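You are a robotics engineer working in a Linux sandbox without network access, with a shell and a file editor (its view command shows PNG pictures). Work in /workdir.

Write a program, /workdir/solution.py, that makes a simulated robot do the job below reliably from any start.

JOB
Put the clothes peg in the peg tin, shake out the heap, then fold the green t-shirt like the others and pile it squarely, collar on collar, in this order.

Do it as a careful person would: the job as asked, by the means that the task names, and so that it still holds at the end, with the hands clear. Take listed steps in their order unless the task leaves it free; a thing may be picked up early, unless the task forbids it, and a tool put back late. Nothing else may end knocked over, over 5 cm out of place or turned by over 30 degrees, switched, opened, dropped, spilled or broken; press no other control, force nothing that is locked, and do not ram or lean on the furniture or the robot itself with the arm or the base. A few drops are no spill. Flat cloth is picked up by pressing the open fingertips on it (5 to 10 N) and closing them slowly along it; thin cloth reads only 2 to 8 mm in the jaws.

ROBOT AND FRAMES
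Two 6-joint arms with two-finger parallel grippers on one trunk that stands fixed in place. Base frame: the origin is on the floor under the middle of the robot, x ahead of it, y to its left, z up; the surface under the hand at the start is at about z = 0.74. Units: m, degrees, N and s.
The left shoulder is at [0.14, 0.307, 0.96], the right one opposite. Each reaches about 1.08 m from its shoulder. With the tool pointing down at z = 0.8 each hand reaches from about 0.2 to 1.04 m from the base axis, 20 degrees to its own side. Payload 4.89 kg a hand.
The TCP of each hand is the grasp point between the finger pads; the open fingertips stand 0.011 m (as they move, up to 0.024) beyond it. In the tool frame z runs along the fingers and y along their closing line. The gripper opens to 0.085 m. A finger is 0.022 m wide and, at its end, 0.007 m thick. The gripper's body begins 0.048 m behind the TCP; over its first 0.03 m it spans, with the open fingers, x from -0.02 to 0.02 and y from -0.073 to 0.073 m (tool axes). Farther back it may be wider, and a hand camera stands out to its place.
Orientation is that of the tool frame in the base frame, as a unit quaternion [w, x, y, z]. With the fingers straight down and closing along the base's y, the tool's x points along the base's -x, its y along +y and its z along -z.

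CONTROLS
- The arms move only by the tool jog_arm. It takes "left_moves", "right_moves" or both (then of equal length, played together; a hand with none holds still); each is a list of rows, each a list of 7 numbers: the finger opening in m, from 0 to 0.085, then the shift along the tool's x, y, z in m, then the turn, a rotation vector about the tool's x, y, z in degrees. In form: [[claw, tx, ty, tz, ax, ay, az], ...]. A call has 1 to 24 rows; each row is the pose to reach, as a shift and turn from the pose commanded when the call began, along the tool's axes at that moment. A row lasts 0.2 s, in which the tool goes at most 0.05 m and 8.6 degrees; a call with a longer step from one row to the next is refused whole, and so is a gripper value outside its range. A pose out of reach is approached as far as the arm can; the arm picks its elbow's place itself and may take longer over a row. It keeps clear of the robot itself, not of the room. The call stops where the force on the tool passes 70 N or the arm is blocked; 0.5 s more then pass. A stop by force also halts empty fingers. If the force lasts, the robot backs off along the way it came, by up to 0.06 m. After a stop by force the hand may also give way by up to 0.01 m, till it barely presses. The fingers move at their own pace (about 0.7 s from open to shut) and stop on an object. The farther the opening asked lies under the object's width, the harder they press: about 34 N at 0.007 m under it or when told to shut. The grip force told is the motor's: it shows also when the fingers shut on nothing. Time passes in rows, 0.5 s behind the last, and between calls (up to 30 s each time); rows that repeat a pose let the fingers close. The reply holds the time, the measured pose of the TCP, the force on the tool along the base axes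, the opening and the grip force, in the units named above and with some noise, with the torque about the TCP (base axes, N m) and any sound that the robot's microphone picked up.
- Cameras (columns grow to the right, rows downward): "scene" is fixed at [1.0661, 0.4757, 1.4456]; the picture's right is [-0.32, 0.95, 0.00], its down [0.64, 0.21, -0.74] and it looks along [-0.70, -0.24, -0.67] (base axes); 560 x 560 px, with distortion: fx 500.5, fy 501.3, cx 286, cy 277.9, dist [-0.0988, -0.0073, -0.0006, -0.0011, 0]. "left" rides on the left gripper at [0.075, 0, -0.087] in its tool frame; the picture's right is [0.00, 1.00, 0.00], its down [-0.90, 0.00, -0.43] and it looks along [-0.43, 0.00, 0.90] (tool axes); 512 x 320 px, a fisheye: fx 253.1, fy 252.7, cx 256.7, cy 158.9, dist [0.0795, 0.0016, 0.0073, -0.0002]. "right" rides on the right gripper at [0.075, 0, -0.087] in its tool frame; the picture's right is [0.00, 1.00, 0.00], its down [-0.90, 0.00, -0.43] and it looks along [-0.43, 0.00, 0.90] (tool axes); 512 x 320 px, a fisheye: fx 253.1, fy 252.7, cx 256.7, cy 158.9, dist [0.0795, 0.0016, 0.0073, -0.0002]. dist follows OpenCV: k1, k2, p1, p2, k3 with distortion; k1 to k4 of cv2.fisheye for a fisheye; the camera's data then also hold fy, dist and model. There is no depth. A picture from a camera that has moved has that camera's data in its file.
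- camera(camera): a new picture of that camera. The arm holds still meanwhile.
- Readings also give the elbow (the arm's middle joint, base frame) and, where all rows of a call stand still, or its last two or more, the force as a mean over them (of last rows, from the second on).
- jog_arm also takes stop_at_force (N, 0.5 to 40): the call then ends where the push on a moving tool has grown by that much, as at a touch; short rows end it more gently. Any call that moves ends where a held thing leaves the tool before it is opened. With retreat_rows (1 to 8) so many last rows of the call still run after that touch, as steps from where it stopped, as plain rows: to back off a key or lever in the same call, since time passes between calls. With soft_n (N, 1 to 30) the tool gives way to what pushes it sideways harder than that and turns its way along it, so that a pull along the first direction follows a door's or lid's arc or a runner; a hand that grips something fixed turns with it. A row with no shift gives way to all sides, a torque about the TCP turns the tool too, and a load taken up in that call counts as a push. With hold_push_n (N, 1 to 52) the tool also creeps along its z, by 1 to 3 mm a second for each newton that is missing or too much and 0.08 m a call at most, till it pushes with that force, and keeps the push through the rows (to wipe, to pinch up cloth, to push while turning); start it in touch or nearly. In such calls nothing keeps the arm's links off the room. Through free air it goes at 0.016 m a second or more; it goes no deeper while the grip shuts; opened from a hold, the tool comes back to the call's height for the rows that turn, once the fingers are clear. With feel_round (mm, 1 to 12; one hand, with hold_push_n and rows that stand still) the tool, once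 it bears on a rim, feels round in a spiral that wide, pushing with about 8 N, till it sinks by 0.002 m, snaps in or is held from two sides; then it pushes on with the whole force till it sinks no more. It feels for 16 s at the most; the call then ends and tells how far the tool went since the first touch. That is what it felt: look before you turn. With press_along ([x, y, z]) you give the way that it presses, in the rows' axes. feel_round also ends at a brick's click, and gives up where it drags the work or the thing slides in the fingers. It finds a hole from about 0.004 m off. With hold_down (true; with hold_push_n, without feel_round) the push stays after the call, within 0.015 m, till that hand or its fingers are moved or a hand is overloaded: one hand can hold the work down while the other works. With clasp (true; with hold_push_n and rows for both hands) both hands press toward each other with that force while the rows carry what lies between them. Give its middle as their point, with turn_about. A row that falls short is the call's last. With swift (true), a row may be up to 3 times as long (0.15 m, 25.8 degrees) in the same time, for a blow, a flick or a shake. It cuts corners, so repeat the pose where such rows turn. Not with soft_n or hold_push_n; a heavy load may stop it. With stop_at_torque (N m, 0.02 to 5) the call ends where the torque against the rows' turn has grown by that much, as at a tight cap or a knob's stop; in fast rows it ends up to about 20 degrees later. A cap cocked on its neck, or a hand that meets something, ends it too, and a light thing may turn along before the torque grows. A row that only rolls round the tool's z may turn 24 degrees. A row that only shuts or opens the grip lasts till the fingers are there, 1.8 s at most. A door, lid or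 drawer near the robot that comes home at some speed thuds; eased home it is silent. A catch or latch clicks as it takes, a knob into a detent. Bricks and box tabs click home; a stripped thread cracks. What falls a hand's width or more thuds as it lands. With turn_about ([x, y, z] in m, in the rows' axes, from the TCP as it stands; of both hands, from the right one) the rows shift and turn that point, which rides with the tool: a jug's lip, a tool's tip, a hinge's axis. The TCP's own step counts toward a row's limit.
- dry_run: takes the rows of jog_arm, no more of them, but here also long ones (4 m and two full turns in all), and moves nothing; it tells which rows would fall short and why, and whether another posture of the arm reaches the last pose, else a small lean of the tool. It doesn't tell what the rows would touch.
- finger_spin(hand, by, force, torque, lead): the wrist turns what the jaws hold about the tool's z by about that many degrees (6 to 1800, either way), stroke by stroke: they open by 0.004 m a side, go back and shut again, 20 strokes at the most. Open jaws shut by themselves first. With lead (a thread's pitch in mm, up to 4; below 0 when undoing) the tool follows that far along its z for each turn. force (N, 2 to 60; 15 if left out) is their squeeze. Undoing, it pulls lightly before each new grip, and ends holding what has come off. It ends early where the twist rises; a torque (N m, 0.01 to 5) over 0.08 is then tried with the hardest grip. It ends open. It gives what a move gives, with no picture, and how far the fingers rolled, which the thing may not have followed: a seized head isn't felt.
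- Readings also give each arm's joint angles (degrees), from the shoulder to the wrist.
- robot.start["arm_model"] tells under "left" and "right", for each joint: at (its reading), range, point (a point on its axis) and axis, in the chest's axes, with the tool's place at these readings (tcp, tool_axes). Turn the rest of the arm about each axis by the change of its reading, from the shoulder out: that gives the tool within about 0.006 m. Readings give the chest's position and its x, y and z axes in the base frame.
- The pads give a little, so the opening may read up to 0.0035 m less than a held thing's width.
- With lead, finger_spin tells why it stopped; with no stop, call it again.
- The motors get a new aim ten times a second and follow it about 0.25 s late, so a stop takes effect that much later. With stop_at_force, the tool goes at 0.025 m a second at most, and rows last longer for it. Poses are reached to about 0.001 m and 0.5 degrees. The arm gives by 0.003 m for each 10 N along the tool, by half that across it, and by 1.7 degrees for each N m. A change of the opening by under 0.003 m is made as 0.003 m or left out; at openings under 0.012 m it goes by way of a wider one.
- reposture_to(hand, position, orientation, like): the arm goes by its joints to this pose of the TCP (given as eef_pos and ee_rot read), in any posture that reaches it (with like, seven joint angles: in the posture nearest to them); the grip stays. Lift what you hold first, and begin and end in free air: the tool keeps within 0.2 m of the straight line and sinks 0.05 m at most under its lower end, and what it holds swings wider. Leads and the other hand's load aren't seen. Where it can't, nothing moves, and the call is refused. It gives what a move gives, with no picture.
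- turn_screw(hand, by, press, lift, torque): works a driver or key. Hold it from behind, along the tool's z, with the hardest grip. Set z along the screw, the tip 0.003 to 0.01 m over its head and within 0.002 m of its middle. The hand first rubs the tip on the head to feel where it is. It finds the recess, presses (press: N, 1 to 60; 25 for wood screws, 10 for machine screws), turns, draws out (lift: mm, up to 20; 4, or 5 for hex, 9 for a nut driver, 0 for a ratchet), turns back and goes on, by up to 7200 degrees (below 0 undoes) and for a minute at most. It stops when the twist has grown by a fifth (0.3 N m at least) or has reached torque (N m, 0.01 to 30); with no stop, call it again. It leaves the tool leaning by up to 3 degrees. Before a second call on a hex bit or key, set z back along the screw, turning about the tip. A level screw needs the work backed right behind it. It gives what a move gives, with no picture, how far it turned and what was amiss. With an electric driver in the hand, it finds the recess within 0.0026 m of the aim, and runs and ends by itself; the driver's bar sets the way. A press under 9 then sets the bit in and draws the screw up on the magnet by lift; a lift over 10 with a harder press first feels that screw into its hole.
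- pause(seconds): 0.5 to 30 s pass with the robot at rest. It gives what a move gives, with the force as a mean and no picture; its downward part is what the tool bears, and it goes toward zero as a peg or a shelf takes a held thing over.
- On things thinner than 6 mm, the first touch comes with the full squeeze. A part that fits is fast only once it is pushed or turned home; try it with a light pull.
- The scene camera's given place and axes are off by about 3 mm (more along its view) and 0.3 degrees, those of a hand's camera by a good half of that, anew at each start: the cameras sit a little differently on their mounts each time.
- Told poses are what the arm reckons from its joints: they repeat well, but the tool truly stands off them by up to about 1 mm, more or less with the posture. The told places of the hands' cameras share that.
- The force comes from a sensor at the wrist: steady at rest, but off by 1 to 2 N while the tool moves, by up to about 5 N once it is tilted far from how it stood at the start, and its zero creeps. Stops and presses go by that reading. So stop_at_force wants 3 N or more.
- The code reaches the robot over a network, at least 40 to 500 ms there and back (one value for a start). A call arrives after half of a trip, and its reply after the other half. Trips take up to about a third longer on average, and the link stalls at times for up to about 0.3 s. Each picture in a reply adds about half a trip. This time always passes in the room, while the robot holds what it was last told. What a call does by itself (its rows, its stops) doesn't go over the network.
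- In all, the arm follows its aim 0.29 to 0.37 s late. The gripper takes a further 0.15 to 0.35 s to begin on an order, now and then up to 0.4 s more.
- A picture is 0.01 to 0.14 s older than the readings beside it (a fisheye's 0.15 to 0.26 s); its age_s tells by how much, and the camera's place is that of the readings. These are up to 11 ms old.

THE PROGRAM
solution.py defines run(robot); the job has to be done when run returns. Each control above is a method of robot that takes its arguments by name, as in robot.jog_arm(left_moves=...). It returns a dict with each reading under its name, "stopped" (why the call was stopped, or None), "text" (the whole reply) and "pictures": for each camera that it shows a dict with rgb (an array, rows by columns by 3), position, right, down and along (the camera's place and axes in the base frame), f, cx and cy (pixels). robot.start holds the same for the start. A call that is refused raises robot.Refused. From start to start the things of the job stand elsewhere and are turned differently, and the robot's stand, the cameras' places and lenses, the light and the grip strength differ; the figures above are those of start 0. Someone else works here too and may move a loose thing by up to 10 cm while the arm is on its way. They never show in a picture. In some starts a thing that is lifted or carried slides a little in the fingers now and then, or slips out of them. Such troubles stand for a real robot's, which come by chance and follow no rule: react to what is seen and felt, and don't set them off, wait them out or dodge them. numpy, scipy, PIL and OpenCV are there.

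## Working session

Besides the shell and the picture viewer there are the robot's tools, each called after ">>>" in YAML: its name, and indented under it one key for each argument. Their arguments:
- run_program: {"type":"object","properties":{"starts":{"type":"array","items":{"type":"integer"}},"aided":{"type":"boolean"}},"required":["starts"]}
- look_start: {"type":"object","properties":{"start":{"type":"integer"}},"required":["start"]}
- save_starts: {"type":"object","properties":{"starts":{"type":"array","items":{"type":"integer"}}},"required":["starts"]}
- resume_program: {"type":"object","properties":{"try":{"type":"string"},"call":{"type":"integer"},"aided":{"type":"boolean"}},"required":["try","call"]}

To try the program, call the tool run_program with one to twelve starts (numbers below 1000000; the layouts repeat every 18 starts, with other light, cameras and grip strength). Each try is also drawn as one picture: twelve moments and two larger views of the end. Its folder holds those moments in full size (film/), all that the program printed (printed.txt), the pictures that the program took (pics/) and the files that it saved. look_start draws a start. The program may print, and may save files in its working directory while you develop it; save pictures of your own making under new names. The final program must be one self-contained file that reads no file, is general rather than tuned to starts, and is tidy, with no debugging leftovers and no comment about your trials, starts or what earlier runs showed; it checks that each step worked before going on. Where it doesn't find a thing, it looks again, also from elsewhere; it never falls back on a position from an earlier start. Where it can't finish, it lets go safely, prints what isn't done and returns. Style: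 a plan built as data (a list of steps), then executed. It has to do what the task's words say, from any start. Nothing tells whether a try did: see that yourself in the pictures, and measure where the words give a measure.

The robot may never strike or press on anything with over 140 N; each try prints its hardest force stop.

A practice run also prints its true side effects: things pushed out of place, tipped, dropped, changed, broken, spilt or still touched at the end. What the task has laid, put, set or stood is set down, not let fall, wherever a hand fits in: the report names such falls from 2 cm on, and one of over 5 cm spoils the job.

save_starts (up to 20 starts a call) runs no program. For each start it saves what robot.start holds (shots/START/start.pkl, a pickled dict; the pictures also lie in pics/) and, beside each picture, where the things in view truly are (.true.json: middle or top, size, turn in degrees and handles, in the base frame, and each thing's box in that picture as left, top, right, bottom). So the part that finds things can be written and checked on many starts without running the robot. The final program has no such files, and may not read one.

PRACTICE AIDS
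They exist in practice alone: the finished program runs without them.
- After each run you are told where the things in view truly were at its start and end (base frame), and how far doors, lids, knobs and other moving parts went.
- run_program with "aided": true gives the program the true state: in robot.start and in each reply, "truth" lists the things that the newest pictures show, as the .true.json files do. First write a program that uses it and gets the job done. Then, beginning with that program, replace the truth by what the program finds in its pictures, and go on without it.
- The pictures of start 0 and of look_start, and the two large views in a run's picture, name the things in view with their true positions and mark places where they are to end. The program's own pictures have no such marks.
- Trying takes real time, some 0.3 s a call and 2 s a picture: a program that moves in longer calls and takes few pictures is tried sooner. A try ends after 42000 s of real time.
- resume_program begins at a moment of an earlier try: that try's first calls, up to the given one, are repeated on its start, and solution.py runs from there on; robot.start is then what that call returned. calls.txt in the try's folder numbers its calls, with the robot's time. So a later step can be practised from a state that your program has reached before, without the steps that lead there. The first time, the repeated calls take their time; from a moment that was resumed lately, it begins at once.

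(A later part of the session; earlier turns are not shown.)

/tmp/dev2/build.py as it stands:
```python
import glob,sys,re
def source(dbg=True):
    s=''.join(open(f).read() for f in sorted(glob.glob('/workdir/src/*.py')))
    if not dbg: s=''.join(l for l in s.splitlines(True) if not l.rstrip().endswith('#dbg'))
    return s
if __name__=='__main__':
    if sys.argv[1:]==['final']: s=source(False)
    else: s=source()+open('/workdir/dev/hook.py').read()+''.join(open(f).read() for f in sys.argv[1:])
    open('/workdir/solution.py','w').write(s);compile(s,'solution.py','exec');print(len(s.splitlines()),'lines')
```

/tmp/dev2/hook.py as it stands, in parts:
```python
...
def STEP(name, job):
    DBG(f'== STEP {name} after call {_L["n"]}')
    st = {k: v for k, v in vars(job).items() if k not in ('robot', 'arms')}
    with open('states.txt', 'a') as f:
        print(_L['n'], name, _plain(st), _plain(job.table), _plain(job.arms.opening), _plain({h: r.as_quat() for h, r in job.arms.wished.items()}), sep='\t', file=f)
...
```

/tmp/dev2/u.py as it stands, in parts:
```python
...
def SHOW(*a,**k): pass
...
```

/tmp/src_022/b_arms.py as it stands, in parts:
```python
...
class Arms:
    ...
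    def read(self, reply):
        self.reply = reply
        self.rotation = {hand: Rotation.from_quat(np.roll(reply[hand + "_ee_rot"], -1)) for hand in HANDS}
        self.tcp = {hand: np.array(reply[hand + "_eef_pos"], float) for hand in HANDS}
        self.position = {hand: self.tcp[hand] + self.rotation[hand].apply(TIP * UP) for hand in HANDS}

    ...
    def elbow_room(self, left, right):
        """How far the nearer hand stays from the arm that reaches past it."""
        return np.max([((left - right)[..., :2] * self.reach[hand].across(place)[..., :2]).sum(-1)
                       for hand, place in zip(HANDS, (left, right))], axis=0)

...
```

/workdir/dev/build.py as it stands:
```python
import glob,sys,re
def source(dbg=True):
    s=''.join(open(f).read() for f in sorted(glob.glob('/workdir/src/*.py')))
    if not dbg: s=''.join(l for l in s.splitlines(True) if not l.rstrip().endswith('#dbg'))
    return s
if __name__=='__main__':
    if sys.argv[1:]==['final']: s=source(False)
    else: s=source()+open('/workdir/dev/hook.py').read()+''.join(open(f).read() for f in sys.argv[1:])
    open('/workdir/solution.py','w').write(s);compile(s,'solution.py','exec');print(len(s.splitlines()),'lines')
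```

```bash
cd /workdir && cat dev/hl3.py dev/hl4.py dev/relay.py; ls runs | tail -30; grep -n -i "would meet" runs/022_start28/log.txt | cut -c1-330 | head -8; grep -c -i "would meet" runs/02*/log.txt runs/019*/log.txt runs/018*/log.txt
```

```text
import sys,re,numpy as np
for d in sys.argv[1:]:
    try: L=open(d+'/log.txt').read().split('\n')
    except: continue
    pic=None;first=False
    for i,l in enumerate(L):
        if '] pic ' in l and '[[' in l:
            p=l[l.index('[['):].split();pic=np.array(eval(p[0])+[eval(p[1])]);op=p[2]
        if l.startswith('half place'): way=l.split()[2]
        m=re.search(r's\d+_(half|final) Pile\(Frame\((\[.*?\]),(.*?)\),(.*?),',l)
        if m:
            o=np.array(eval(m[2]));a=np.radians(float(m[3]));h=float(m[4]);ax=np.array([[np.cos(a),np.sin(a)],[-np.sin(a),np.cos(a)]])
            q=(pic[:,:2]-o)@ax.T+[h/2+(0.005 if m[1]=='final' else 0),0]
            H=sorted(q[:2],key=lambda r:r[1]); f=' '.join(f'{x*100:.0f},{y*100:.0f}' for x,y in H)
            if m[1]=='half':
                k=[j for j in range(i,min(i+8,len(L))) if ' ho ' in L[j]]
                if not k: continue
                g=re.findall(r'g([\d.]+)',L[k[0]])+re.findall(r'g([\d.]+)',L[k[0]+1]); F=[x.split()[-1] for x in re.findall(r'F\[(.*?)\]',L[k[0]])]
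                s=f"{d[6:].replace('_start',':'):6} w{way:2} {h:.3f} H {f} g {' '.join(g)} F {' '.join(F)}";first=True
            elif first:
                first=False; fit=re.sub(' +',' ',L[i+2])[4:50] if L[i+2].startswith('fit') else ''
                print(s,'-> H',f,L[i+1][5:11],fit)
import sys,re,numpy as np
R=[]
for d in sys.argv[1:]:
    try: L=open(d+'/log.txt').read().split('\n')
    except: continue
    pic=None
    for i,l in enumerate(L):
        if '] pic ' in l and '[[' in l:
            p=l[l.index('[['):].split();pic=np.array(eval(p[0])+[eval(p[1])]);op=p[2];tz=float(p[3])
        if l.startswith('half place'):
            way=l.split()[2];M=[]
            for x in L[i+1:i+30]:
                if x.startswith('=='):break
                h=[np.array(y.split(),float) for y in re.findall(r'[lr]:\[(.*?)\]',x)]
                if len(h)==2:M.append(h)
            if len(M)<5: continue
            M=np.array(M);a,b=M[1,:,:2];n=np.array([(a-b)[1],-(a-b)[0]]);n/=np.linalg.norm(n);dn=(pic[:,:2]-a)@n;dn*=np.sign(dn[4])
            s=f"w{way:2} open {op} flatH {-dn[0]:.2f} {-dn[1]:.2f} drag {np.linalg.norm(M[-2,0,:2]-M[-3,0,:2]):.2f} {np.linalg.norm(M[-2,1,:2]-M[-3,1,:2]):.2f} width {np.linalg.norm(M[-2,0,:2]-M[-2,1,:2]):.3f} turn {l.split(']')[1].split()[0]}"
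        m=re.search(r's\d+_(half) Pile\(Frame\((\[.*?\]),(.*?)\),(.*?),',l)
        if m:
            o=np.array(eval(m[2]));a=np.radians(float(m[3]));h=float(m[4]);ax=np.array([[np.cos(a),np.sin(a)],[-np.sin(a),np.cos(a)]])
            q=(pic[:,:2]-o)@ax.T+[h/2,0];H=sorted(q[:2],key=lambda r:r[1]);S=sorted(q[2:4],key=lambda r:r[1])
            R.append((h+q[:2,0].mean(),f"{d[6:].replace('_start',':'):6} {s} h {h:.3f} H "+' '.join(f'{x*100:.0f},{y*100:.0f}' for x,y in H+S)+f' top {tz-pic[:,2].min():.3f}'))
for t,s in sorted(R): print(f'{t:.3f}',s)

_L['limit'] = 12500
_legs = Job.laying_legs
def _lead_legs(self, hold, rest, station, slant, wider):
    over, out, back, release = _legs(self, hold, rest, station, slant, wider)
    if _L['lead']:
        width, top = self.pile.width + wider, rest.height
        edge = Frame(rest.frame.base([station, -self.pile.width / 2]), rest.frame.angle + 90)
        slanted = Frame(edge.base([0, -slant]), edge.angle)
        out = [hold.at(slanted, width - 0.01 - left + lead, top + width + left) for left, lead in ((FLAP - 0.01, 0), (0.09, 0), (0.05, 0.055), (-0.03, 0))]
    return over, out, back, release
Job.laying_legs = _lead_legs
_lay = Job.lay_by_crease
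def _lay2(self, *a):
    _L['lead'] = not _L.get('lead', int(self.table * 1e5) % 2)
    DBG('lay lead', _L['lead'])
    _lay(self, *a)
Job.lay_by_crease = _lay2
def _again(job):
    if job.pile.frame.origin[1] < -0.6: raise _TimeUp()
    job.leniency = -1
    for _ in range(2):
        try: job.square_up()
        except Setback as s:
            DBG('SETBACK (harness)', s)
            if 'neatly' not in str(s): break
    job.recover()
    job.take_far_corners()
    job.recover()
    job.see_shirt()
    raise _TimeUp()
def _again_once(job):
    try: _again(job)
    except Setback as s: DBG('SETBACK (harness)', s); job.recover(); job.see_shirt(); raise _TimeUp()
PLAN.append(Step("harness", _again_once, _again_once))
019_start9
020_start0
020_start1
020_start10
020_start12
020_start13
020_start2
020_start3
020_start4
020_start5
020_start6
020_start7
020_start8
021_start0
021_start11
021_start14
021_start3
021_start9
022_start19
022_start26
022_start27
022_start28
022_start29
022_start31
022_start32
022_start33
022_start34
022_start39
022_start41
022_start57
79: 53[1381| 98.5] 10 ho l:[ 0.433 -0.06   0.767] F[-1  1  0] g50.4 left hand out of reach, approached as far as the arm can: row 1 (row 1: the arm would meet the robot's body; short by 0.0 m and 0.0 degrees)
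80: 54[1397| 99.4] 9 ho l:[ 0.434 -0.06   0.767] F[0 1 0] g50.4 left hand out of reach, approached as far as the arm can: row 1 (row 1: the arm would meet the robot's body; short by 0.001 m and 0.0 degrees)
81: 55[1417|100.4] 8 ho l:[ 0.433 -0.06   0.764] F[ 0  0 -1] g50.4 left hand out of reach, approached as far as the arm can: row 2 (row 2: the arm would meet the robot's body; short by 0.0 m and 0.0 degrees)
82: 56[1439|101.5] 6 ho l:[ 0.434 -0.061  0.765] F[ 0  0 -1] g50.4 left hand out of reach, approached as far as the arm can: row 2 (row 2: the arm would meet the robot's body; short by 0.0 m and 0.0 degrees)
86: 59[1536|105.8] 6  l:[ 0.438 -0.056  0.884] F[ 19   4 -28] g0.0 r:[ 0.348 -0.095  0.904] F[-19  -4  25] g5.6 right hand out of reach, approached as far as the arm can: row 4 (row 4: the arm would meet the other arm; short by 0.007 m and 0.0 degrees)
87: 60[1549|106.5] 2  l:[ 0.438 -0.056  0.885] F[ 1  0 -1] g0.0 r:[ 0.349 -0.095  0.904] F[-1  1  0] g5.6 left hand out of reach, approached as far as the arm can: row 1 (row 1: the arm would meet the other arm; short by 0.034 m and 2.0 degrees) | right hand out of reach, approached as far as the arm can: row 1 (row 1: the arm w
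88: 61[1572|107.8] 3  l:[ 0.445 -0.051  0.944] F[ 31   2 -36] g0.0 r:[ 0.364 -0.095  0.958] F[-32  -3  34] g5.6 right hand out of reach, approached as far as the arm can: row 3 (row 3: the arm would meet the other arm; short by 0.02 m and 0.0 degrees) | stops so far: 1
89: 62[1593|108.7] 16 sw l:[ 0.458 -0.026  0.966] F[0 4 0] g0.0 r:[ 0.369 -0.089  0.964] F[-2 -5 -2] g5.6 right hand out of reach, approached as far as the arm can: row 1 (row 1: the arm would meet the other arm; short by 0.057 m and 10.0 degrees) | stops so far: 2, the hardest at 70 N | stopped in row 2 (right hand): the force 
runs/020_start0/log.txt:0
runs/020_start1/log.txt:0
runs/020_start10/log.txt:0
runs/020_start12/log.txt:0
runs/020_start13/log.txt:0
runs/020_start2/log.txt:0
runs/020_start3/log.txt:0
runs/020_start4/log.txt:0
runs/020_start5/log.txt:0
runs/020_start6/log.txt:0
runs/020_start7/log.txt:0
runs/020_start8/log.txt:0
runs/021_start0/log.txt:0
runs/021_start11/log.txt:0
runs/021_start14/log.txt:0
runs/021_start3/log.txt:0
runs/021_start9/log.txt:0
runs/022_start19/log.txt:5
runs/022_start26/log.txt:0
runs/022_start27/log.txt:0
runs/022_start28/log.txt:8
runs/022_start29/log.txt:0
runs/022_start31/log.txt:0
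runs/022_start32/log.txt:12
runs/022_start33/log.txt:0
runs/022_start34/log.txt:0
runs/022_start39/log.txt:9
runs/022_start41/log.txt:2
runs/022_start57/log.txt:0
runs/019_start0/log.txt:0
runs/019_start11/log.txt:0
runs/019_start12/log.txt:0
runs/019_start15/log.txt:0
runs/019_start17/log.txt:0
runs/019_start2/log.txt:0
runs/019_start21/log.txt:0
runs/019_start23/log.txt:0
runs/019_start3/log.txt:0
runs/019_start7/log.txt:0
runs/019_start8/log.txt:0
runs/019_start9/log.txt:0
runs/018_start1/log.txt:1
runs/018_start14/log.txt:14
runs/018_start3/log.txt:16
runs/018_start4/log.txt:0
runs/018_start5/log.txt:0
runs/018_start6/log.txt:2
```

```bash
cd /workdir && for d in runs/022_start{19,32,39,41} runs/018_start{1,14,3,6}; do echo "## $d"; grep -i "would meet" $d/log.txt | sed -E 's/ out of reach, approached as far as the arm can//g; s/ \| stops so far[^|]*//; s/the arm would meet/MEET/g; s/  +/ /g' | cut -c1-210 | head -5; done; cat runs/*/log.txt | grep -o "row [0-9]*: [a-z' ]*" | sed -E 's/row [0-9]*: //' | sort | uniq -c
```

```text
## runs/022_start19
161[8433| 0.0] dry_run left hand would fall short: row 19, 20, 21 (row 19: MEET the other arm; short by 0.039 m and 0.0 degrees; no clear p
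174[8874|452.2] 10 sw l:[ 0.312 -0.326 0.925] F[-1 0 0] g50.4 r:[ 0.366 -0.584 0.926] F[0 0 0] g50.0 left hand: row 7 (row 7: MEET the other arm; short by 0.006 m and 0.0 degrees)
175[8875|453.2] 3 sw l:[ 0.312 -0.325 0.925] F[0 0 0] g50.4 r:[ 0.365 -0.584 0.914] F[0 0 0] g50.0 left hand: row 1 (row 1: MEET the other arm; short by 0.04 m and 1.0 degrees) | right hand: row 1 (row 1: the a
176[8876|454.3] 2 sw l:[ 0.313 -0.326 0.915] F[-1 0 0] g50.4 r:[ 0.365 -0.584 0.904] F[0 0 0] g50.0 left hand: row 1 (row 1: MEET the other arm; short by 0.071 m and 0.0 degrees) | right hand: row 1 (row 1: the
177[8877|455.3] 1 sw l:[ 0.313 -0.326 0.913] F[0 0 0] g50.4 r:[ 0.365 -0.584 0.893] F[0 0 0] g50.0 left hand: row 1 (row 1: MEET the other arm; short by 0.11 m and 0.0 degrees) | right hand: row 1 (row 1: the a
## runs/022_start32
135[7214| 0.0] dry_run left hand would fall short: row 5, 6, 7, 9, 10, 11, 13, 14 (row 5: MEET the other arm; short by 0.08 m and 17.0 degr
136[7227| 0.0] dry_run left hand would fall short: row 5, 6, 9, 10, 11, 19, 20 (row 5: MEET the other arm; short by 0.046 m and 10.0 degree
137[7239| 0.0] dry_run left hand would fall short: row 5, 6, 8, 9, 10, 11 (row 5: MEET the other arm; short by 0.054 m and 10.0 degrees; an
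138[7251| 0.0] dry_run left hand would fall short: row 5, 6, 7, 15 (row 5: MEET the other arm; short by 0.056 m and 10.0 degrees; another p
139[7267| 0.0] dry_run left hand would fall short: row 5, 6, 19, 20, 21, 22, 23 (row 5: MEET the other arm; short by 0.021 m and 4.0 degree
## runs/022_start39
 32[ 54| 47.8] 16 sw l:[0.738 0.576 1.054] F[-2 2 0] g85.3 r:[0.531 0.414 1.03 ] F[0 0 0] g84.8 right hand: row 8 (row 8: MEET the other arm; short by 0.061 m and 10.0 degrees)
 33[ 55| 48.8] 8 sw l:[0.747 0.59 1.04 ] F[-1 3 0] g85.3 r:[0.531 0.414 1.03 ] F[-1 -1 0] g84.8 left hand: row 1 (row 1: MEET the other arm; short by 0.022 m and 4.0 degrees) | right hand: row 1 (row 1: the arm
 34[ 56| 49.8] 7 sw l:[0.754 0.603 1.028] F[-1 2 0] g85.3 r:[0.53 0.42 1.024] F[0 0 0] g84.8 right hand: row 1 (row 1: MEET the other arm; short by 0.14 m and 24.0 degrees)
 35[ 57| 51.9] 6 sw l:[0.756 0.605 1.025] F[-1 2 0] g85.3 r:[0.528 0.428 1.013] F[ 0 -1 1] g84.8 right hand: row 1 (row 1: MEET the other arm; short by 0.137 m and 22.0 degrees)
 36[ 58| 52.8] 5 sw l:[0.756 0.604 1.026] F[-1 2 0] g85.3 r:[0.527 0.429 1.011] F[ 0 -1 1] g84.8 right hand: row 1 (row 1: MEET the other arm; short by 0.146 m and 22.0 degrees)
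## runs/022_start41
108[5166| 0.0] dry_run left hand would fall short: row 4, 5, 6, 7, 13, 14, 15, 16, 17, 18, 19, 20 (row 4: MEET the other arm; short by 0.02
109[5178| 0.0] dry_run left hand would fall short: row 18, 19, 20 (row 18: MEET the other arm; short by 0.033 m and 2.0 degrees; another po
## runs/018_start1
149[5068| 0.0] dry_run left hand would fall short: row 17, 18, 19, 20 (row 17: MEET the other arm; short by 0.008 m and 0.0 degrees; anothe
## runs/018_start14
108[2762| 0.0] dry_run left hand would fall short: row 5, 6, 7, 8, 9, 10, 12, 13 (row 5: MEET the other arm; short by 0.083 m and 17.0 degr
109[2769| 0.0] dry_run left hand would fall short: row 5, 6, 7, 8, 9, 10, 18, 19 (row 5: MEET the other arm; short by 0.052 m and 10.0 degr
110[2772| 0.0] dry_run left hand would fall short: row 5, 6, 7, 8, 9, 10 (row 5: MEET the other arm; short by 0.081 m and 15.0 degrees; ano
111[2775| 0.0] dry_run left hand would fall short: row 5, 6, 7, 12, 13 (row 5: MEET the other arm; short by 0.056 m and 10.0 degrees; anoth
112[2777| 0.0] dry_run left hand would fall short: row 5, 6, 18, 19, 20, 21, 22 (row 5: MEET the other arm; short by 0.029 m and 5.0 degree
## runs/018_start3
 94[2273|208.5] 17 l:[0.934 0.235 0.822] F[-1 1 0] g4.6 r:[0.513 0.151 0.838] F[ 1 -1 0] g3.0 right hand: row 15 (row 15: MEET the other arm; short by 0.024 m and 0.0 degrees)
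 95[2295|209.5] 2 l:[0.926 0.27 0.796] F[-1 -1 0] g4.6 r:[0.512 0.165 0.828] F[0 0 0] g3.0 right hand: row 1 (row 1: MEET the other arm; short by 0.032 m and 0.0 degrees)
 96[2310|210.4] 1 l:[0.921 0.302 0.772] F[-1 0 0] g4.6 r:[0.51 0.172 0.821] F[ 1 -1 0] g3.0 right hand: row 1 (row 1: MEET the other arm; short by 0.039 m and 0.0 degrees)
 97[2332|211.9] 13 l:[0.921 0.303 0.771] F[0 0 0] g8.7 r:[0.51 0.18 0.816] F[0 0 0] g8.7 right hand: row 1 (row 1: MEET the other arm; short by 0.012 m and 0.0 degrees)
 98[2354|213.4] 12 l:[0.922 0.303 0.772] F[ 0 0 -1] g17.5 r:[0.51 0.18 0.816] F[0 0 0] g17.9 right hand: row 1 (row 1: MEET the other arm; short by 0.032 m and 0.0 degrees)
## runs/018_start6
157[5089| 0.0] dry_run left hand would fall short: row 17, 18, 19, 20 (row 17: MEET the other arm; short by 0.006 m and 0.0 degrees; anothe
158[5094| 0.0] dry_run left hand would fall short: row 18 (row 18: MEET the other arm; short by 0.013 m and 0.0 degrees; another posture of
     19 joint
    113 joint 
      1 the arm wou
     11 the arm would m
      3 the arm would me
    134 the arm would meet the other arm
     31 the arm would meet the robot's body
```

```bash
cd /workdir && cat > dev/lg.sh <<'EOF'
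#!/bin/bash
# lg.sh run from to [width]
sed -n "$2,$3p" runs/$1/log.txt | sed -E 's/ hand out of reach, approached as far as the arm can//g; s/ \| stops so far[^|]*//; s/stops so far[^|]*//; s/the arm would meet/MEET/g; s/  +/ /g; s/\[\[.*\]\]/../' | cut -c1-${4:-200}
EOF
chmod +x dev/lg.sh; dev/lg.sh 022_start39 25 66; echo; dev/lg.sh 022_start28 66 92
```

```text
 show s05_peg Frame([0.68337, 0.37177],143.130)
 16[ 25| 20.1] 3 sw l:[0.684 0.371 0.839] F[-1 0 0] g85.3 
 17[ 26| 0.0] pic left .. [0.781,0.115,0.838] 0.1 0.911
 show s06_peg Frame([0.68567, 0.37314],141.072)
 18[ 27| 21.7] 3 l:[0.685 0.373 0.811] F[0 0 1] g39.9 
 19[ 30| 25.9] 24 st l:[0.686 0.374 0.764] F[0 0 1] g39.9 stopped in row 18 (left hand): the force on the tool changed by as much as was asked; the commanded pose now lies on the row's line, as far al
 20[ 32| 28.3] 5 l:[0.686 0.373 0.766] F[0 0 0] g13.2 
 21[ 34| 29.5] 2 l:[0.685 0.373 0.812] F[0 0 0] g13.2 
 22[ 34| 0.0] pic scene .. [0.781,0.115,0.838] 0.1 0.911
tin score 0.707
 23[ 38| 32.1] 7 l:[0.745 0.514 0.813] F[0 0 0] g13.2 
 24[ 42| 36.0] 24 st l:[0.745 0.514 0.77 ] F[-1 0 1] g13.2 stopped in row 17 (left hand): the force on the tool changed by as much as was asked; the commanded pose now lies on the row's line, as far a
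 25[ 44| 37.6] 4 l:[0.745 0.514 0.77 ] F[-1 0 1] g27.9 
 26[ 45| 40.2] 5 l:[0.745 0.513 0.86 ] F[-1 -1 0] g85.3 
 27[ 46| 41.6] 3 sw l:[0.799 0.482 0.964] F[-1 0 0] g85.3 
 28[ 47| 0.0] pic left .. [0.781,0.115,0.838] 0.1 0.911
tin score 1.0377
 show s07_tin Frame([0.744, 0.514],15.000)
red in tin 6.28 [0.026 0.025]
== STEP take the shirt by two far corners after call 28
 29[ 50| 44.2] 6 sw l:[0.586 0.344 1.315] F[-1 -1 0] g85.3 r:[ 0.583 -0.096 1.315] F[-1 0 0] g84.8 
 30[ 50| 0.0] pic left .. [0.781,0.115,0.838] 0.1 0.911
 31[ 51| 0.0] pic right .. [0.781,0.115,0.838] 0.1 0.911
 show s08_heap
 32[ 54| 47.8] 16 sw l:[0.738 0.576 1.054] F[-2 2 0] g85.3 r:[0.531 0.414 1.03 ] F[0 0 0] g84.8 right: row 8 (row 8: MEET the other arm; short by 0.061 m and 10.0 degrees)
 33[ 55| 48.8] 8 sw l:[0.747 0.59 1.04 ] F[-1 3 0] g85.3 r:[0.531 0.414 1.03 ] F[-1 -1 0] g84.8 left: row 1 (row 1: MEET the other arm; short by 0.022 m and 4.0 degrees) | right: row 1 (row 1: the arm
 34[ 56| 49.8] 7 sw l:[0.754 0.603 1.028] F[-1 2 0] g85.3 r:[0.53 0.42 1.024] F[0 0 0] g84.8 right: row 1 (row 1: MEET the other arm; short by 0.14 m and 24.0 degrees)
 35[ 57| 51.9] 6 sw l:[0.756 0.605 1.025] F[-1 2 0] g85.3 r:[0.528 0.428 1.013] F[ 0 -1 1] g84.8 right: row 1 (row 1: MEET the other arm; short by 0.137 m and 22.0 degrees)
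 36[ 58| 52.8] 5 sw l:[0.756 0.604 1.026] F[-1 2 0] g85.3 r:[0.527 0.429 1.011] F[ 0 -1 1] g84.8 right: row 1 (row 1: MEET the other arm; short by 0.146 m and 22.0 degrees)
 37[ 59| 53.8] 4 sw l:[0.756 0.604 1.026] F[-1 2 0] g85.3 r:[0.527 0.433 1.003] F[0 0 0] g84.8 right: row 1 (row 1: MEET the other arm; short by 0.141 m and 18.0 degrees)
 38[ 61| 55.5] 3 sw l:[0.756 0.604 1.026] F[-1 2 0] g85.3 r:[0.527 0.433 1.004] F[0 0 0] g0.0 right: row 1 (row 1: MEET the other arm; short by 0.149 m and 18.0 degrees)
 39[ 62| 56.5] 2 sw l:[0.756 0.604 1.026] F[-1 2 0] g85.3 r:[0.527 0.433 1.004] F[0 0 0] g0.0 right: row 1 (row 1: MEET the other arm; short by 0.149 m and 18.0 degrees)
 40[ 63| 57.4] 1 sw l:[0.756 0.604 1.026] F[-1 2 -1] g85.3 r:[0.527 0.433 1.004] F[0 0 0] g0.0 right: row 1 (row 1: MEET the other arm; short by 0.149 m and 18.0 degrees)
SETBACK a move was cut short: the arm can't get there
 41[ 64| 58.6] 2 l:[0.756 0.604 1.026] F[-1 2 -1] g85.3 r:[0.527 0.433 1.004] F[0 0 0] g0.0 
 42[ 66| 61.2] 4 sw l:[0.756 0.604 1.026] F[-1 2 -1] g85.3 r:[0.527 0.433 1.004] F[-1 0 0] g85.3 
== STEP take the shirt by two far corners after call 42
 43[ 68| 63.5] 8 sw l:[0.588 0.345 1.316] F[ 0 -1 0] g85.3 r:[ 0.584 -0.097 1.314] F[-1 1 -1] g85.3 
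 44[ 69| 0.0] pic left .. [0.781,0.115,0.838] 0.1 0.911
 45[ 70| 0.0] pic right .. [0.781,0.115,0.838] 0.1 0.911
 show s09_heap
 46[ 72| 65.8] 5 sw l:[0.755 0.604 1.025] F[-2 2 0] g85.3 

 45[ 920| 77.8] 7 sw r:[0.43 0.024 0.769] F[0 0 0] g50.4 
 46[ 997| 81.0] 10 ho r:[0.43 0.024 0.763] F[-1 1 11] g7.2 
 47[1021| 82.1] 2 sw r:[0.443 0.063 0.895] F[ 0 -1 -2] g6.4 
== STEP take it by its hem after call 47
 48[1152| 87.6] 24 sw l:[0.791 0.36 1.3 ] F[-1 0 1] g7.7 r:[ 0.788 -0.077 1.299] F[ 0 -1 0] g6.1 
 49[1249| 91.7] 17 l:[0.343 0.335 0.859] F[0 1 0] g7.7 r:[ 0.341 -0.044 0.86 ] F[-1 0 1] g5.6 
 50[1314| 95.1] 12 sw l:[0.703 0.193 1.179] F[ 0 0 -1] g84.8 r:[ 0.341 -0.096 0.87 ] F[0 0 0] g5.6 
 51[1317| 0.0] pic left .. [0.439,0.413,0.735] 0.28 0.872
extent 0.1613
hem? 0.4912 0.0388
 show s11_trail
trail left 0.38 [ 0.175 -0.203]
 52[1364| 97.7] 9 sw l:[ 0.434 -0.06 0.768] F[0 0 0] g50.4 
 53[1381| 98.5] 10 ho l:[ 0.433 -0.06 0.767] F[-1 1 0] g50.4 left: row 1 (row 1: MEET the robot's body; short by 0.0 m and 0.0 degrees)
 54[1397| 99.4] 9 ho l:[ 0.434 -0.06 0.767] F[0 1 0] g50.4 left: row 1 (row 1: MEET the robot's body; short by 0.001 m and 0.0 degrees)
 55[1417|100.4] 8 ho l:[ 0.433 -0.06 0.764] F[ 0 0 -1] g50.4 left: row 2 (row 2: MEET the robot's body; short by 0.0 m and 0.0 degrees)
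 56[1439|101.5] 6 ho l:[ 0.434 -0.061 0.765] F[ 0 0 -1] g50.4 left: row 2 (row 2: MEET the robot's body; short by 0.0 m and 0.0 degrees)
 57[1470|102.9] 4 ho l:[ 0.433 -0.06 0.768] F[ 0 0 -1] g0.0 
 58[1503|104.4] 4 l:[ 0.433 -0.06 0.769] F[ 0 0 -1] g0.0 
SETBACK a pinch caught no cloth
 59[1536|105.8] 6 l:[ 0.438 -0.056 0.884] F[ 19 4 -28] g0.0 r:[ 0.348 -0.095 0.904] F[-19 -4 25] g5.6 right: row 4 (row 4: MEET the other arm; short by 0.007 m and 0.0 degrees)
 60[1549|106.5] 2 l:[ 0.438 -0.056 0.885] F[ 1 0 -1] g0.0 r:[ 0.349 -0.095 0.904] F[-1 1 0] g5.6 left: row 1 (row 1: MEET the other arm; short by 0.034 m and 2.0 degrees) | right: row 1 (row 1: the ar
 61[1572|107.8] 3 l:[ 0.445 -0.051 0.944] F[ 31 2 -36] g0.0 r:[ 0.364 -0.095 0.958] F[-32 -3 34] g5.6 right: row 3 (row 3: MEET the other arm; short by 0.02 m and 0.0 degrees)
 62[1593|108.7] 16 sw l:[ 0.458 -0.026 0.966] F[0 4 0] g0.0 r:[ 0.369 -0.089 0.964] F[-2 -5 -2] g5.6 right: row 1 (row 1: MEET the other arm; short by 0.057 m and 10.0 degrees)| stopped in row 2 (righ
 63[1614|109.8] 2 l:[ 0.46 -0.024 0.965] F[ 7 5 -1] g0.0 r:[ 0.375 -0.088 0.964] F[-8 -6 0] g5.6 
 64[1690|113.5] 15 sw l:[0.692 0.487 1.367] F[0 0 0] g0.0 r:[0.405 0.144 0.829] F[ 0 -1 1] g5.6 
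 65[1714|114.9] 4 sw l:[0.692 0.487 1.368] F[-1 1 0] g85.1 r:[0.405 0.144 0.829] F[0 0 0] g85.1 
```

```bash
cd /workdir/dev && cat u.py | head -40; cat > er.py <<'EOF'
import u,re
from u import *
g={'SHOW':SHOW,'DBG':lambda *a:None}
exec(build.source(),g)
st=pickle.load(open('/workdir/shots/0/start.pkl','rb'))
A=g['Arms'](types.SimpleNamespace(start=st))
R=[]
for d in sorted(glob.glob('/workdir/runs/01[2-9]*')+glob.glob('/workdir/runs/022*')):
    try: L=open(d+'/log.txt').read().split('\n')
    except: continue
    P={};step=''
    for i,l in enumerate(L):
        if l.startswith('== STEP'): step=l[8:30]
        for h,p in re.findall(r'([lr]):\[(.*?)\]',l): P['left' if h=='l' else 'right']=np.array(p.split(),float)
        if ' ho ' in l and len(P)==2 and 'out of reach' not in L[i-1]:
            R.append((float(A.elbow_room(**P)),d[-11:],step,np.linalg.norm(P['left']-P['right']).round(2),P['left'].round(2),P['right'].round(2),'MEET' if any('would meet' in x for x in L[i-1:i+3] if 'dry' not in x) else ''))
for r in sorted(R,key=lambda r:r[0])[:32]: print(round(r[0],3),*r[1:])
print(len(R))
EOF
python3 er.py
```

```text
import sys,json,pickle,glob,os,time
sys.path.insert(0,'/workdir/dev')
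from util import loadpic,save,tile,label
import build
def DBG(*a): pass
def SHOW(*a,**k): pass
exec(compile(build.source(),'src','exec'))
np.set_printoptions(precision=3,suppress=True,linewidth=200)
def truth(s):
    T={}
    for c in ['scene','left','right']:
        for t in json.load(open(f'/workdir/shots/{s}/pics/000_{c}.true.json'))['things']:
            if 'centre' in t:T[t['name']]=t
    return T
def rgb(ch): return np.ascontiguousarray(np.dstack([ch.of(lambda v:v.rgb[...,k]) for k in range(3)]).astype(np.uint8))
def px(ch,p): q=(np.asarray(p)[:2]-ch.corner)/ch.cell; return (int(round(q[1])),int(round(q[0])))
def poly(im,ch,pts,col=(255,0,0),closed=False): cv2.polylines(im,[np.array([px(ch,p) for p in pts])],closed,col,1)
def box(im,ch,f,l,w,col=(255,0,0)): poly(im,ch,f.base(np.array([[1,0],[0,0],[1,0],[1,1],[-1,1],[-1,-1],[1,-1]])*[l/2,w/2]),col,True)
import re,ast,types
def shows(run,tag):
    """For each SHOW of a tag in a run: name, job state, the views taken last, truth corners, following log lines."""
    d='/workdir/runs/'+run;P=[f for f in sorted(glob.glob(d+'/pics/*.png')) if '/000_' not in f]
    L=open(d+'/log.txt').read().split('\n');P=P[len(P)-sum(' pic ' in l for l in L):]
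    S=[l.split('\t') for l in open(d+'/states.txt')];J=types.SimpleNamespace(**eval(S[-1][2]),table=float(S[-1][3]));F=[];C=None
    for i,l in enumerate(L):
        if ' pic ' in l:
            F.append(P[len(F)]);m=re.search(r'pic (\w+) (\[\[\S*) (\S*)',l)
            if m: C=np.array(ast.literal_eval(m[2])+[ast.literal_eval(m[3])])
        if re.search(r'show s\d+_'+tag,l):
            yield l.split()[1],J,[View(loadpic(f),True,J.tints.get(f[:-4].split('_')[-1])) for f in F[-2:]],C,L[i+1:i+8]
0.069 022_start39 take the shirt by two  0.38 [0.76 0.6  1.02] [0.55 0.43 0.76] 
0.086 022_start28 take it by its hem aft 0.14 [ 0.43 -0.06  0.77] [ 0.34 -0.1   0.87] MEET
0.116 /018_start3 take it by its hem aft 0.32 [ 0.84 -0.07  0.76] [ 0.54 -0.06  0.87] 
0.116 /019_start3 take it by its hem aft 0.28 [ 0.79 -0.05  0.76] [ 0.53 -0.06  0.87] 
0.129 /014_start5 take it by its hem aft 0.16 [ 0.58 -0.07  0.78] [ 0.53 -0.19  0.88] 
0.137 022_start39 take it by its hem aft 0.33 [ 0.84 -0.04  0.77] [ 0.53 -0.07  0.88] 
0.139 /018_start4 take it by its hem aft 0.22 [ 0.57 -0.16  0.77] [ 0.38 -0.18  0.88] 
0.144 014_start14 fold its sides under a 0.27 [ 0.29 -0.21  0.77] [ 0.46 -0.43  0.76] 
0.146 /018_start3 take it by its hem aft 0.34 [ 0.85 -0.03  0.76] [ 0.54 -0.06  0.87] 
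0.156 /019_start3 take it by its hem aft 0.36 [ 0.87 -0.02  0.76] [ 0.53 -0.06  0.86] 
0.157 /019_start3 take it by its hem aft 0.34 [ 0.85 -0.01  0.76] [ 0.53 -0.06  0.87] 
0.157 022_start31 harness after call 164 0.24 [ 0.41 -0.32  0.82] [ 0.47 -0.55  0.82] 
0.159 014_start14 take the shirt by two  0.24 [ 0.5  -0.31  0.76] [ 0.53 -0.5   0.9 ] 
0.159 022_start34 harness after call 147 0.25 [ 0.35 -0.28  0.81] [ 0.39 -0.53  0.81] 
0.161 022_start31 harness after call 164 0.25 [ 0.41 -0.31  0.82] [ 0.47 -0.55  0.82] 
0.161 022_start31 harness after call 164 0.24 [ 0.42 -0.31  0.82] [ 0.47 -0.55  0.82] 
0.161 022_start34 harness after call 147 0.25 [ 0.36 -0.28  0.81] [ 0.4  -0.53  0.81] 
0.163 022_start34 harness after call 147 0.25 [ 0.36 -0.28  0.81] [ 0.4  -0.52  0.81] 
0.165 022_start31 harness after call 164 0.24 [ 0.42 -0.31  0.82] [ 0.47 -0.55  0.82] 
0.165 022_start31 get it squarely on the 0.25 [ 0.42 -0.31  0.82] [ 0.47 -0.55  0.82] 
0.169 /014_start3 take it by its hem aft 0.26 [0.8  0.02 0.76] [ 0.59 -0.08  0.87] 
0.169 022_start34 harness after call 147 0.25 [ 0.36 -0.28  0.81] [ 0.4  -0.53  0.81] 
0.17 /018_start3 take it by its hem aft 0.36 [ 0.88 -0.    0.76] [ 0.53 -0.06  0.87] 
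0.17 013_start12 see that it lies squar 0.24 [ 0.45 -0.29  0.81] [ 0.51 -0.52  0.81] 
0.171 013_start12 see that it lies squar 0.25 [ 0.44 -0.29  0.81] [ 0.5  -0.52  0.81] 
0.176 /014_start3 take it by its hem aft 0.34 [ 0.9  -0.    0.76] [ 0.59 -0.08  0.87] 
0.179 013_start12 see that it lies squar 0.25 [ 0.45 -0.28  0.81] [ 0.52 -0.52  0.81] 
0.18 013_start14 take it by its hem aft 0.5 [ 0.33 -0.05  0.87] [ 0.81 -0.14  0.76] 
0.18 019_start21 fold its sides under a 0.25 [0.78 0.24 0.76] [0.59 0.07 0.76] 
0.181 012_start12 take the shirt by two  0.23 [0.49 0.03 0.77] [ 0.55 -0.14  0.91] 
0.184 014_start13 take it by its hem aft 0.21 [ 0.53 -0.14  0.77] [ 0.4  -0.27  0.88] 
0.186 022_start39 take it by its hem aft 0.34 [0.84 0.03 0.77] [ 0.54 -0.07  0.88] 
612
```

```bash
cd /workdir && n=$(grep -n "^135\[" runs/022_start32/log.txt | cut -d: -f1); dev/lg.sh 022_start32 $((n+5)) $((n+62)) 175 | grep -v "^tin\|show\|pic"
```

```text
140[7279| 0.0] dry_run left hand would fall short: row 5 (row 5: MEET the other arm; short by 0.041 m and 8.0 degrees; another posture of t
141[7292| 0.0] dry_run left hand would fall short: row 5, 6, 7, 14, 15, 16, 17, 18, 19, 20, 21, 22, 23 (row 5: MEET the other arm; short by
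142[7301| 0.0] dry_run left hand would fall short: row 19, 20 (row 19: MEET the other arm; short by 0.026 m and 1.0 degrees; another postur
143[7310| 0.0] dry_run left hand would fall short: row 5 (row 5: MEET the other arm; short by 0.011 m and 2.0 degrees; another posture of t
144[7320| 0.0] dry_run left hand would fall short: row 5, 6, 14, 15 (row 5: MEET the other arm; short by 0.006 m and 1.0 degrees; another p
145[7331| 0.0] dry_run every row is in reach
lay 0.16 -12 -0.0254 0.004 0.008
146[7340| 0.0] dry_run every row is in reach
lay 0.0 0 -0.0254 0.004 0.008
147[7413|413.9] 13 l:[ 0.678 -0.072 1.28 ] F[ 0 -2 -1] g4.9 r:[ 0.722 -0.323 1.281] F[0 2 0] g4.9 
148[7505|418.5] 18 l:[ 0.911 -0.035 1.01 ] F[-1 -3 0] g4.9 r:[ 0.956 -0.286 1.012] F[0 2 1] g4.9 
149[7658|423.8] 16 l:[ 0.646 -0.079 0.784] F[ 1 -1 1] g4.9 r:[ 0.685 -0.326 0.782] F[0 1 0] g4.9 
150[7751|427.0] 10 l:[ 0.646 -0.077 0.912] F[0 0 0] g34.8 r:[ 0.685 -0.325 0.913] F[0 0 0] g34.8 
151[7754|430.3] 6 sw l:[0.456 0.082 1.113] F[-1 0 0] g34.8 r:[ 0.806 -0.325 1.033] F[0 0 0] g34.8 
== STEP get it squarely on the pile after call 151
152[7759|434.6] 16 sw r:[ 0.543 -0.986 0.756] F[0 0 0] g85.3 
153[7782|445.9] 10 st r:[ 0.506 -0.757 0.757] F[ 0 -2 0] g85.3 
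154[7785|447.6] 3 sw r:[ 0.51 -0.788 0.926] F[0 0 0] g85.3 
pushed
155[7788|450.0] 6 sw r:[ 0.522 -0.562 1.182] F[ 1 0 -1] g85.3 
157[7792|453.2] 6 sw r:[ 0.759 -0.208 1.182] F[0 0 0] g85.3 
final 0.0094 0.0622
edges [-0.134 -0.136 -0.134 -0.136 -0.136 -0.136 -0.135 -0.136 -0.135 -0.135 -0.134 -0.134] [0.141 0.138 0.139 0.141 0.141 0.14 0.141 0.142 0.14 0.141 0.139 0.138] [-0.179 -0.
lay lead False
159[7808|456.8] 8 sw l:[ 0.64 -0.08 0.77] F[0 0 1] g50.0 r:[ 0.677 -0.318 0.771] F[0 0 0] g50.0 
160[7907|460.7] 10 ho l:[ 0.641 -0.081 0.772] F[2 0 8] g8.4 r:[ 0.678 -0.318 0.768] F[1 0 6] g5.9 
161[8047|464.8] 14 l:[ 0.729 -0.058 1.316] F[-1 -1 -1] g7.3 r:[ 0.775 -0.305 1.319] F[0 1 0] g5.1 
162[8059| 0.0] dry_run left hand would fall short: row 12, 13, 14, 15, 16, 17, 18, 19 (row 12: MEET the other arm; short by 0.01 m and 0.0 
163[8071| 0.0] dry_run every row is in reach
lay 0.0 -12 -0.0275 0.0093 0.0084
164[8155|469.9] 15 l:[ 0.372 -0.423 1.314] F[ 1 -3 -1] g7.3 r:[ 0.419 -0.677 1.319] F[0 2 0] g5.1 
165[8285|474.2] 16 l:[ 0.608 -0.388 1.048] F[ 1 -2 -1] g7.3 r:[ 0.657 -0.639 1.048] F[0 1 0] g5.1 
166[8443|478.5] 16 l:[ 0.341 -0.434 0.821] F[2 0 1] g7.3 r:[ 0.381 -0.677 0.821] F[1 1 0] g5.1 
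167[8537|482.0] 11 l:[ 0.339 -0.432 0.95 ] F[0 0 1] g35.1 r:[ 0.381 -0.674 0.95 ] F[ 0 0 -1] g35.1 
168[8541|485.6] 8 sw l:[0.462 0.084 1.112] F[0 0 1] g35.1 r:[ 0.5 -0.675 1.069] F[0 0 0] g35.1 
169[8543|488.0] 6 sw r:[ 0.519 -0.563 1.182] F[ 1 0 -1] g84.8 
final 0.0654 0.0
fit 0.9247 [ 2 -11 -1 7] [-2 12] [ 2 1 10 3] [26 10] -1.1788
edges [-0.144 -0.144 -0.145 -0.143 -0.145 -0.144 -0.144 -0.143 -0.145 -0.144 -0.142 -0.145] [0.146 0.139 0.138 0.139 0.14 0.14 0.139 0.14 0.14 0.14 0.141 0.142] [-0.18 -0.18 -
lay lead True
171[8548|492.9] 10 sw l:[ 0.322 -0.438 0.852] F[0 0 0] g51.3 r:[ 0.363 -0.679 0.835] F[0 0 0] g50.0 left: row 10 (row 10: MEET the other arm; short by 0.043 m and 0.0 degrees)
172[8576|495.9] 10 ho l:[ 0.326 -0.438 0.842] F[0 0 0] g0.0 r:[ 0.363 -0.679 0.825] F[0 0 0] g2.4 the right upper arm leant on something, up to 37 N | hardest press of base, t
173[8630|497.9] 4 l:[ 0.326 -0.437 0.841] F[0 0 0] g0.0 r:[ 0.364 -0.679 0.826] F[0 0 0] g2.4 the left forearm leant on something, up to 24 N | hardest press of base, trunk or
SETBACK a pinch caught no cloth
174[8690|499.9] 4 l:[ 0.375 -0.435 0.961] F[0 0 0] g0.0 r:[ 0.38 -0.678 0.963] F[ 0 0 -1] g2.4 the right upper arm leant on something, up to 21 N | hardest press of base, trun
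175[8799|504.2] 16 sw l:[0.651 0.107 1.363] F[0 0 0] g0.0 r:[ 0.411 -0.274 0.834] F[0 0 1] g2.4 hardest press of base, trunk or arm so far: 37 N
176[8850|506.1] 4 sw l:[0.651 0.107 1.363] F[ 0 -1 1] g85.3 r:[ 0.411 -0.275 0.834] F[0 0 0] g85.3 hardest press of base, trunk or arm so far: 37 N
177[8883|507.7] 2 sw r:[ 0.411 -0.274 0.983] F[0 0 0] g85.3 hardest press of base, trunk or arm so far: 37 N
178[8906|509.6] 4 sw l:[0.456 0.084 1.114] F[0 0 0] g85.3 hardest press of base, trunk or arm so far: 37 N
179[8933|513.1] 12 sw r:[ 0.437 -0.334 0.762] F[ 4 1 14] g86.4 hardest press of base, trunk or arm so far: 37 N
180[9333|523.6] 10 st r:[ 0.47 -0.559 0.762] F[-2 7 16] g87.2 hardest press of base, trunk or arm so far: 37 N
181[9385|525.3] 3 sw r:[ 0.467 -0.531 0.926] F[ 0 1 -1] g85.3 hardest press of base, trunk or arm so far: 37 N
```

```bash
cd /workdir && python3 dev/hl3.py runs/018_* runs/019_* runs/022_* | cut -c1-150; python3 dev/hl4.py runs/018_* runs/019_* runs/022_* | cut -c1-150
```

```text
18:1   w-1 0.367 H 24,-22 29,23 g 8.1 5.9 7.3 5.9 F 9 10 -> H 29,-4 32,3  0.055 [-0.003 -0.009 0.002 -0.006] [0.003 0.002] [0.
18:14  w-1 0.357 H 29,-24 32,21 g 6.7 5.9 4.9 5.7 F 8 8 -> H 31,-4 34,5  -0.00 
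18:4   w-1 0.357 H 31,-23 32,24 g 7.3 4.7 6.8 3.9 F 9 9 -> H 32,-2 33,3  0.039 [ 0.009 -0.001 0.005 0.004] [-0.005 0.004] [0.
18:5   w1  0.366 H 25,-18 29,24 g 6.0 5.1 4.8 4.8 F 9 8 -> H 28,-4 24,-1  0.068 [-0.016 -0.001 0.005 0.001] [0.017 0.002] [0.0
18:6   w-1 0.357 H 29,-24 32,23 g 8.1 6.4 7.2 6.4 F 9 9 -> H 31,-2 33,3  0.047 [ 0.008 -0.004 0.001 -0.001] [-0.008 0.002] [0
19:0   w-1 0.358 H 28,-22 31,24 g 7.6 6.0 7.2 5.2 F 6 8 -> H 30,-4 31,2  0.041 0.9296 [ 0.001 -0.002 0.006 0.008] [0.004 0.00
19:12  w-1 0.350 H 27,-19 31,22 g 4.4 6.4 4.4 6.0 F 6 7 -> H 30,-4 31,1  0.043 0.9273 [-0.009 0.001 -0.012 0.001] [-0.006 0.0
19:17  w-1 0.349 H 31,-21 31,24 g 4.8 5.9 4.5 4.8 F 7 9 -> H 33,-4 33,1  0.047 0.9364 [ 0.004 -0.001 -0.002 0.004] [-0.007 0.
19:2   w-1 0.352 H 31,-23 31,25 g 6.8 7.6 5.9 7.2 F 9 9 -> H 32,-5 33,2  0.042 0.9285 [ 0. -0.006 -0. 0.004] [-0.002 0.011] [
19:21  w-1 0.351 H 29,-21 32,22 g 7.2 8.1 6.9 7.5 F 8 8 -> H 32,-1 33,2  0.040 0.9308 [0.001 0.001 0.007 0.007] [-0. 0.008] [
19:23  w-1 0.359 H 26,-21 30,25 g 7.9 6.5 7.2 6.5 F 8 8 -> H 30,-5 31,1  0.063 0.9159 [-0.006 -0.002 -0.002 0.008] [0.004 0.0
19:7   w-1 0.364 H 31,-22 31,25 g 4.4 7.2 4.0 6.8 F 5 7 -> H 31,-5 31,-0  0.047 0.9262 [-0.002 -0.009 0.001 0.001] [0.003 0.00
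22:19  w-1 0.363 H 27,-22 29,26 g 6.0 7.2 4.8 7.2 F 8 8 -> H 28,-5 31,0  0.039 0.9213 [-7 -8 5 -3] [9 3] [ 2 2 11 3] [22 7] -
22:26  w1  0.371 H 29,-23 28,23 g 5.1 4.9 5.1 4.1 F 7 8 -> H 13,-7 8,5  0.067 0.9043 [-35 -2 1 -19] [ 33 -19] [3 1 9 5] [ 9 
22:27  w-1 0.364 H 27,-24 29,24 g 6.9 6.0 6.3 5.1 F 11 8 -> H 29,-4 30,2  0.050 0.9354 [-4 -3 6 4] [11 5] [ 2 1 11 2] [21 10] 
22:28  w-1 0.353 H 30,-23 29,24 g 7.2 4.5 6.4 4.0 F 10 4 -> H 9,-7 8,7  0.056 0.8686 [-52 -7 2 -2] [53 0] [ 1 4 17 18] [10 4
22:29  w-1 0.358 H 28,-24 31,23 g 6.4 6.4 6.1 6.1 F 7 9 -> H 31,-3 31,3  0.042 0.9339 [-10 -1 -5 1] [3 2] [ 1 2 11 2] [11 16]
22:31  w1  0.365 H 29,-22 27,25 g 4.5 6.1 4.5 6.1 F 8 7 -> H 30,-5 29,-1  0.045 0.9074 [-13 -1 2 4] [17 3] [ 2 1 10 5] [31 22]
22:32  w-1 0.356 H 30,-24 32,24 g 6.5 5.1 4.9 5.1 F 9 9 -> H 30,-1 28,-0  0.009 
22:34  w-1 0.362 H 28,-20 31,24 g 7.1 6.5 6.8 6.5 F 8 8 -> H 30,-3 31,3  0.040 0.933 [-12 -4 -7 7] [1 9] [ 1 1 11 1] [21 10] 
22:39  w-1 0.349 H 27,-18 32,23 g 6.1 6.7 6.1 6.7 F 6 8 -> H 32,-3 34,2  0.047 0.9272 [-2 -2 -4 7] [-5 9] [2 0 8 7] [26 10] -
22:41  w1  0.363 H 26,-22 28,25 g 4.9 7.3 4.9 6.7 F 8 8 -> H 29,-4 29,2  0.069 0.9182 [-2 -8 1 0] [4 5] [ 1 2 12 6] [21 18] 1
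22:57  w1  0.357 H 32,-21 28,25 g 6.5 7.2 5.9 7.2 F 8 7 -> H 33,-6 28,-0  0.044 0.9263 [-7 -2 3 1] [10 3] [1 1 9 4] [24 21] -0
0.625 22:28  w1  open 0.92 flatH 0.27 0.25 drag 0.41 0.43 width 0.425 turn -50.0 h 0.383 H 22,-21 26,24 27,-27 26,28 top 0.039
0.626 22:33  w1  open 0.86 flatH 0.24 0.25 drag 0.42 0.44 width 0.422 turn -70.0 h 0.375 H 25,-18 25,25 25,-25 26,27 top 0.028
0.632 18:5   w1  open 0.82 flatH 0.25 0.23 drag 0.42 0.44 width 0.426 turn -60.0 h 0.366 H 25,-18 29,24 23,-24 20,32 top 0.028
0.634 22:33  w1  open 0.84 flatH 0.19 0.20 drag 0.41 0.43 width 0.428 turn -70.0 h 0.378 H 24,-21 27,22 24,-25 22,24 top 0.043
0.635 19:15  w1  open 0.86 flatH 0.29 0.27 drag 0.40 0.42 width 0.425 turn -55.0 h 0.334 H 30,-21 31,24 24,-22 18,23 top 0.027
0.635 18:1   w-1 open 0.87 flatH 0.29 0.32 drag 0.44 0.44 width 0.419 turn 40.0 h 0.367 H 24,-22 29,23 22,-23 23,21 top 0.030
0.638 22:41  w1  open 0.91 flatH 0.29 0.28 drag 0.39 0.41 width 0.426 turn -70.0 h 0.363 H 26,-22 28,25 22,-25 22,25 top 0.032
0.639 19:12  w-1 open 0.83 flatH 0.27 0.27 drag 0.04 0.03 width 0.418 turn 45.0 h 0.350 H 27,-19 31,22 22,-27 22,29 top 0.034
0.640 22:29  w1  open 0.94 flatH 0.26 0.26 drag 0.37 0.39 width 0.428 turn -60.0 h 0.371 H 27,-21 26,27 23,-25 23,26 top 0.031
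0.642 22:19  w-1 open 0.87 flatH 0.30 0.27 drag 0.44 0.43 width 0.418 turn 45.0 h 0.363 H 27,-22 29,26 22,-26 23,27 top 0.029
0.642 19:23  w-1 open 0.85 flatH 0.26 0.27 drag 0.04 0.03 width 0.423 turn 60.0 h 0.359 H 26,-21 30,25 23,-27 24,25 top 0.026
0.644 22:27  w-1 open 0.88 flatH 0.25 0.26 drag 0.44 0.43 width 0.423 turn 60.0 h 0.364 H 27,-24 29,24 23,-25 24,29 top 0.037
0.647 22:39  w-1 open 0.74 flatH 0.19 0.21 drag 0.00 0.01 width 0.421 turn 55.0 h 0.349 H 27,-18 32,23 14,-28 24,27 top 0.120
0.648 22:28  w-1 open 0.89 flatH 0.30 0.26 drag 0.44 0.43 width 0.429 turn 60.0 h 0.353 H 30,-23 29,24 21,-26 22,33 top 0.023
0.649 22:31  w1  open 0.83 flatH 0.23 0.22 drag 0.42 0.44 width 0.429 turn -65.0 h 0.365 H 29,-22 27,25 22,-26 20,25 top 0.038
0.649 19:0   w-1 open 0.84 flatH 0.23 0.28 drag 0.04 0.03 width 0.418 turn 65.0 h 0.358 H 28,-22 31,24 22,-24 24,26 top 0.031
0.649 18:3   w1  open 0.79 flatH 0.22 0.22 drag 0.02 0.01 width 0.428 turn -70.0 h 0.388 H 26,-21 26,25 26,-29 25,29 top 0.129
0.652 22:29  w-1 open 0.84 flatH 0.26 0.26 drag 0.44 0.43 width 0.420 turn 50.0 h 0.358 H 28,-24 31,23 21,-24 20,35 top 0.028
0.653 22:34  w-1 open 0.88 flatH 0.28 0.27 drag 0.44 0.43 width 0.427 turn 55.0 h 0.362 H 28,-20 31,24 18,-25 22,27 top 0.043
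0.654 22:26  w1  open 0.89 flatH 0.27 0.27 drag 0.38 0.40 width 0.430 turn -50.0 h 0.371 H 29,-23 28,23 25,-25 25,28 top 0.025
0.655 19:21  w-1 open 0.71 flatH 0.27 0.26 drag 0.04 0.03 width 0.421 turn 50.0 h 0.351 H 29,-21 32,22 16,-32 25,24 top 0.085
0.656 22:57  w1  open 0.84 flatH 0.29 0.29 drag 0.37 0.39 width 0.427 turn -25.0 h 0.357 H 32,-21 28,25 23,-22 24,30 top 0.043
0.658 18:6   w-1 open 0.87 flatH 0.30 0.27 drag 0.44 0.44 width 0.425 turn 50.0 h 0.357 H 29,-24 32,23 23,-27 24,24 top 0.022
0.659 19:17  w-1 open 0.87 flatH 0.29 0.26 drag 0.44 0.43 width 0.420 turn 55.0 h 0.349 H 31,-21 31,24 21,-25 22,26 top 0.025
0.659 19:9   w-1 open 0.88 flatH 0.32 0.32 drag 0.44 0.43 width 0.419 turn 60.0 h 0.349 H 31,-23 31,23 23,-26 23,24 top 0.027
0.660 18:14  w-1 open 0.86 flatH 0.28 0.25 drag 0.44 0.44 width 0.424 turn 30.0 h 0.357 H 29,-24 32,21 20,-26 22,29 top 0.034
0.661 22:32  w-1 open 0.89 flatH 0.27 0.30 drag 0.44 0.44 width 0.426 turn 25.0 h 0.360 H 29,-22 31,24 23,-26 24,24 top 0.022
0.666 19:2   w-1 open 0.87 flatH 0.29 0.29 drag 0.44 0.43 width 0.423 turn 60.0 h 0.352 H 31,-23 31,25 23,-23 22,25 top 0.023
0.669 22:32  w-1 open 0.89 flatH 0.31 0.27 drag 0.44 0.44 width 0.434 turn 25.0 h 0.356 H 30,-24 32,24 20,-29 19,24 top 0.026
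0.672 18:4   w-1 open 0.92 flatH 0.32 0.32 drag 0.44 0.43 width 0.419 turn 55.0 h 0.357 H 31,-23 32,24 24,-27 22,29 top 0.036
0.673 19:7   w-1 open 0.88 flatH 0.31 0.29 drag 0.04 0.04 width 0.418 turn 70.0 h 0.364 H 31,-22 31,25 21,-28 24,27 top 0.025
```

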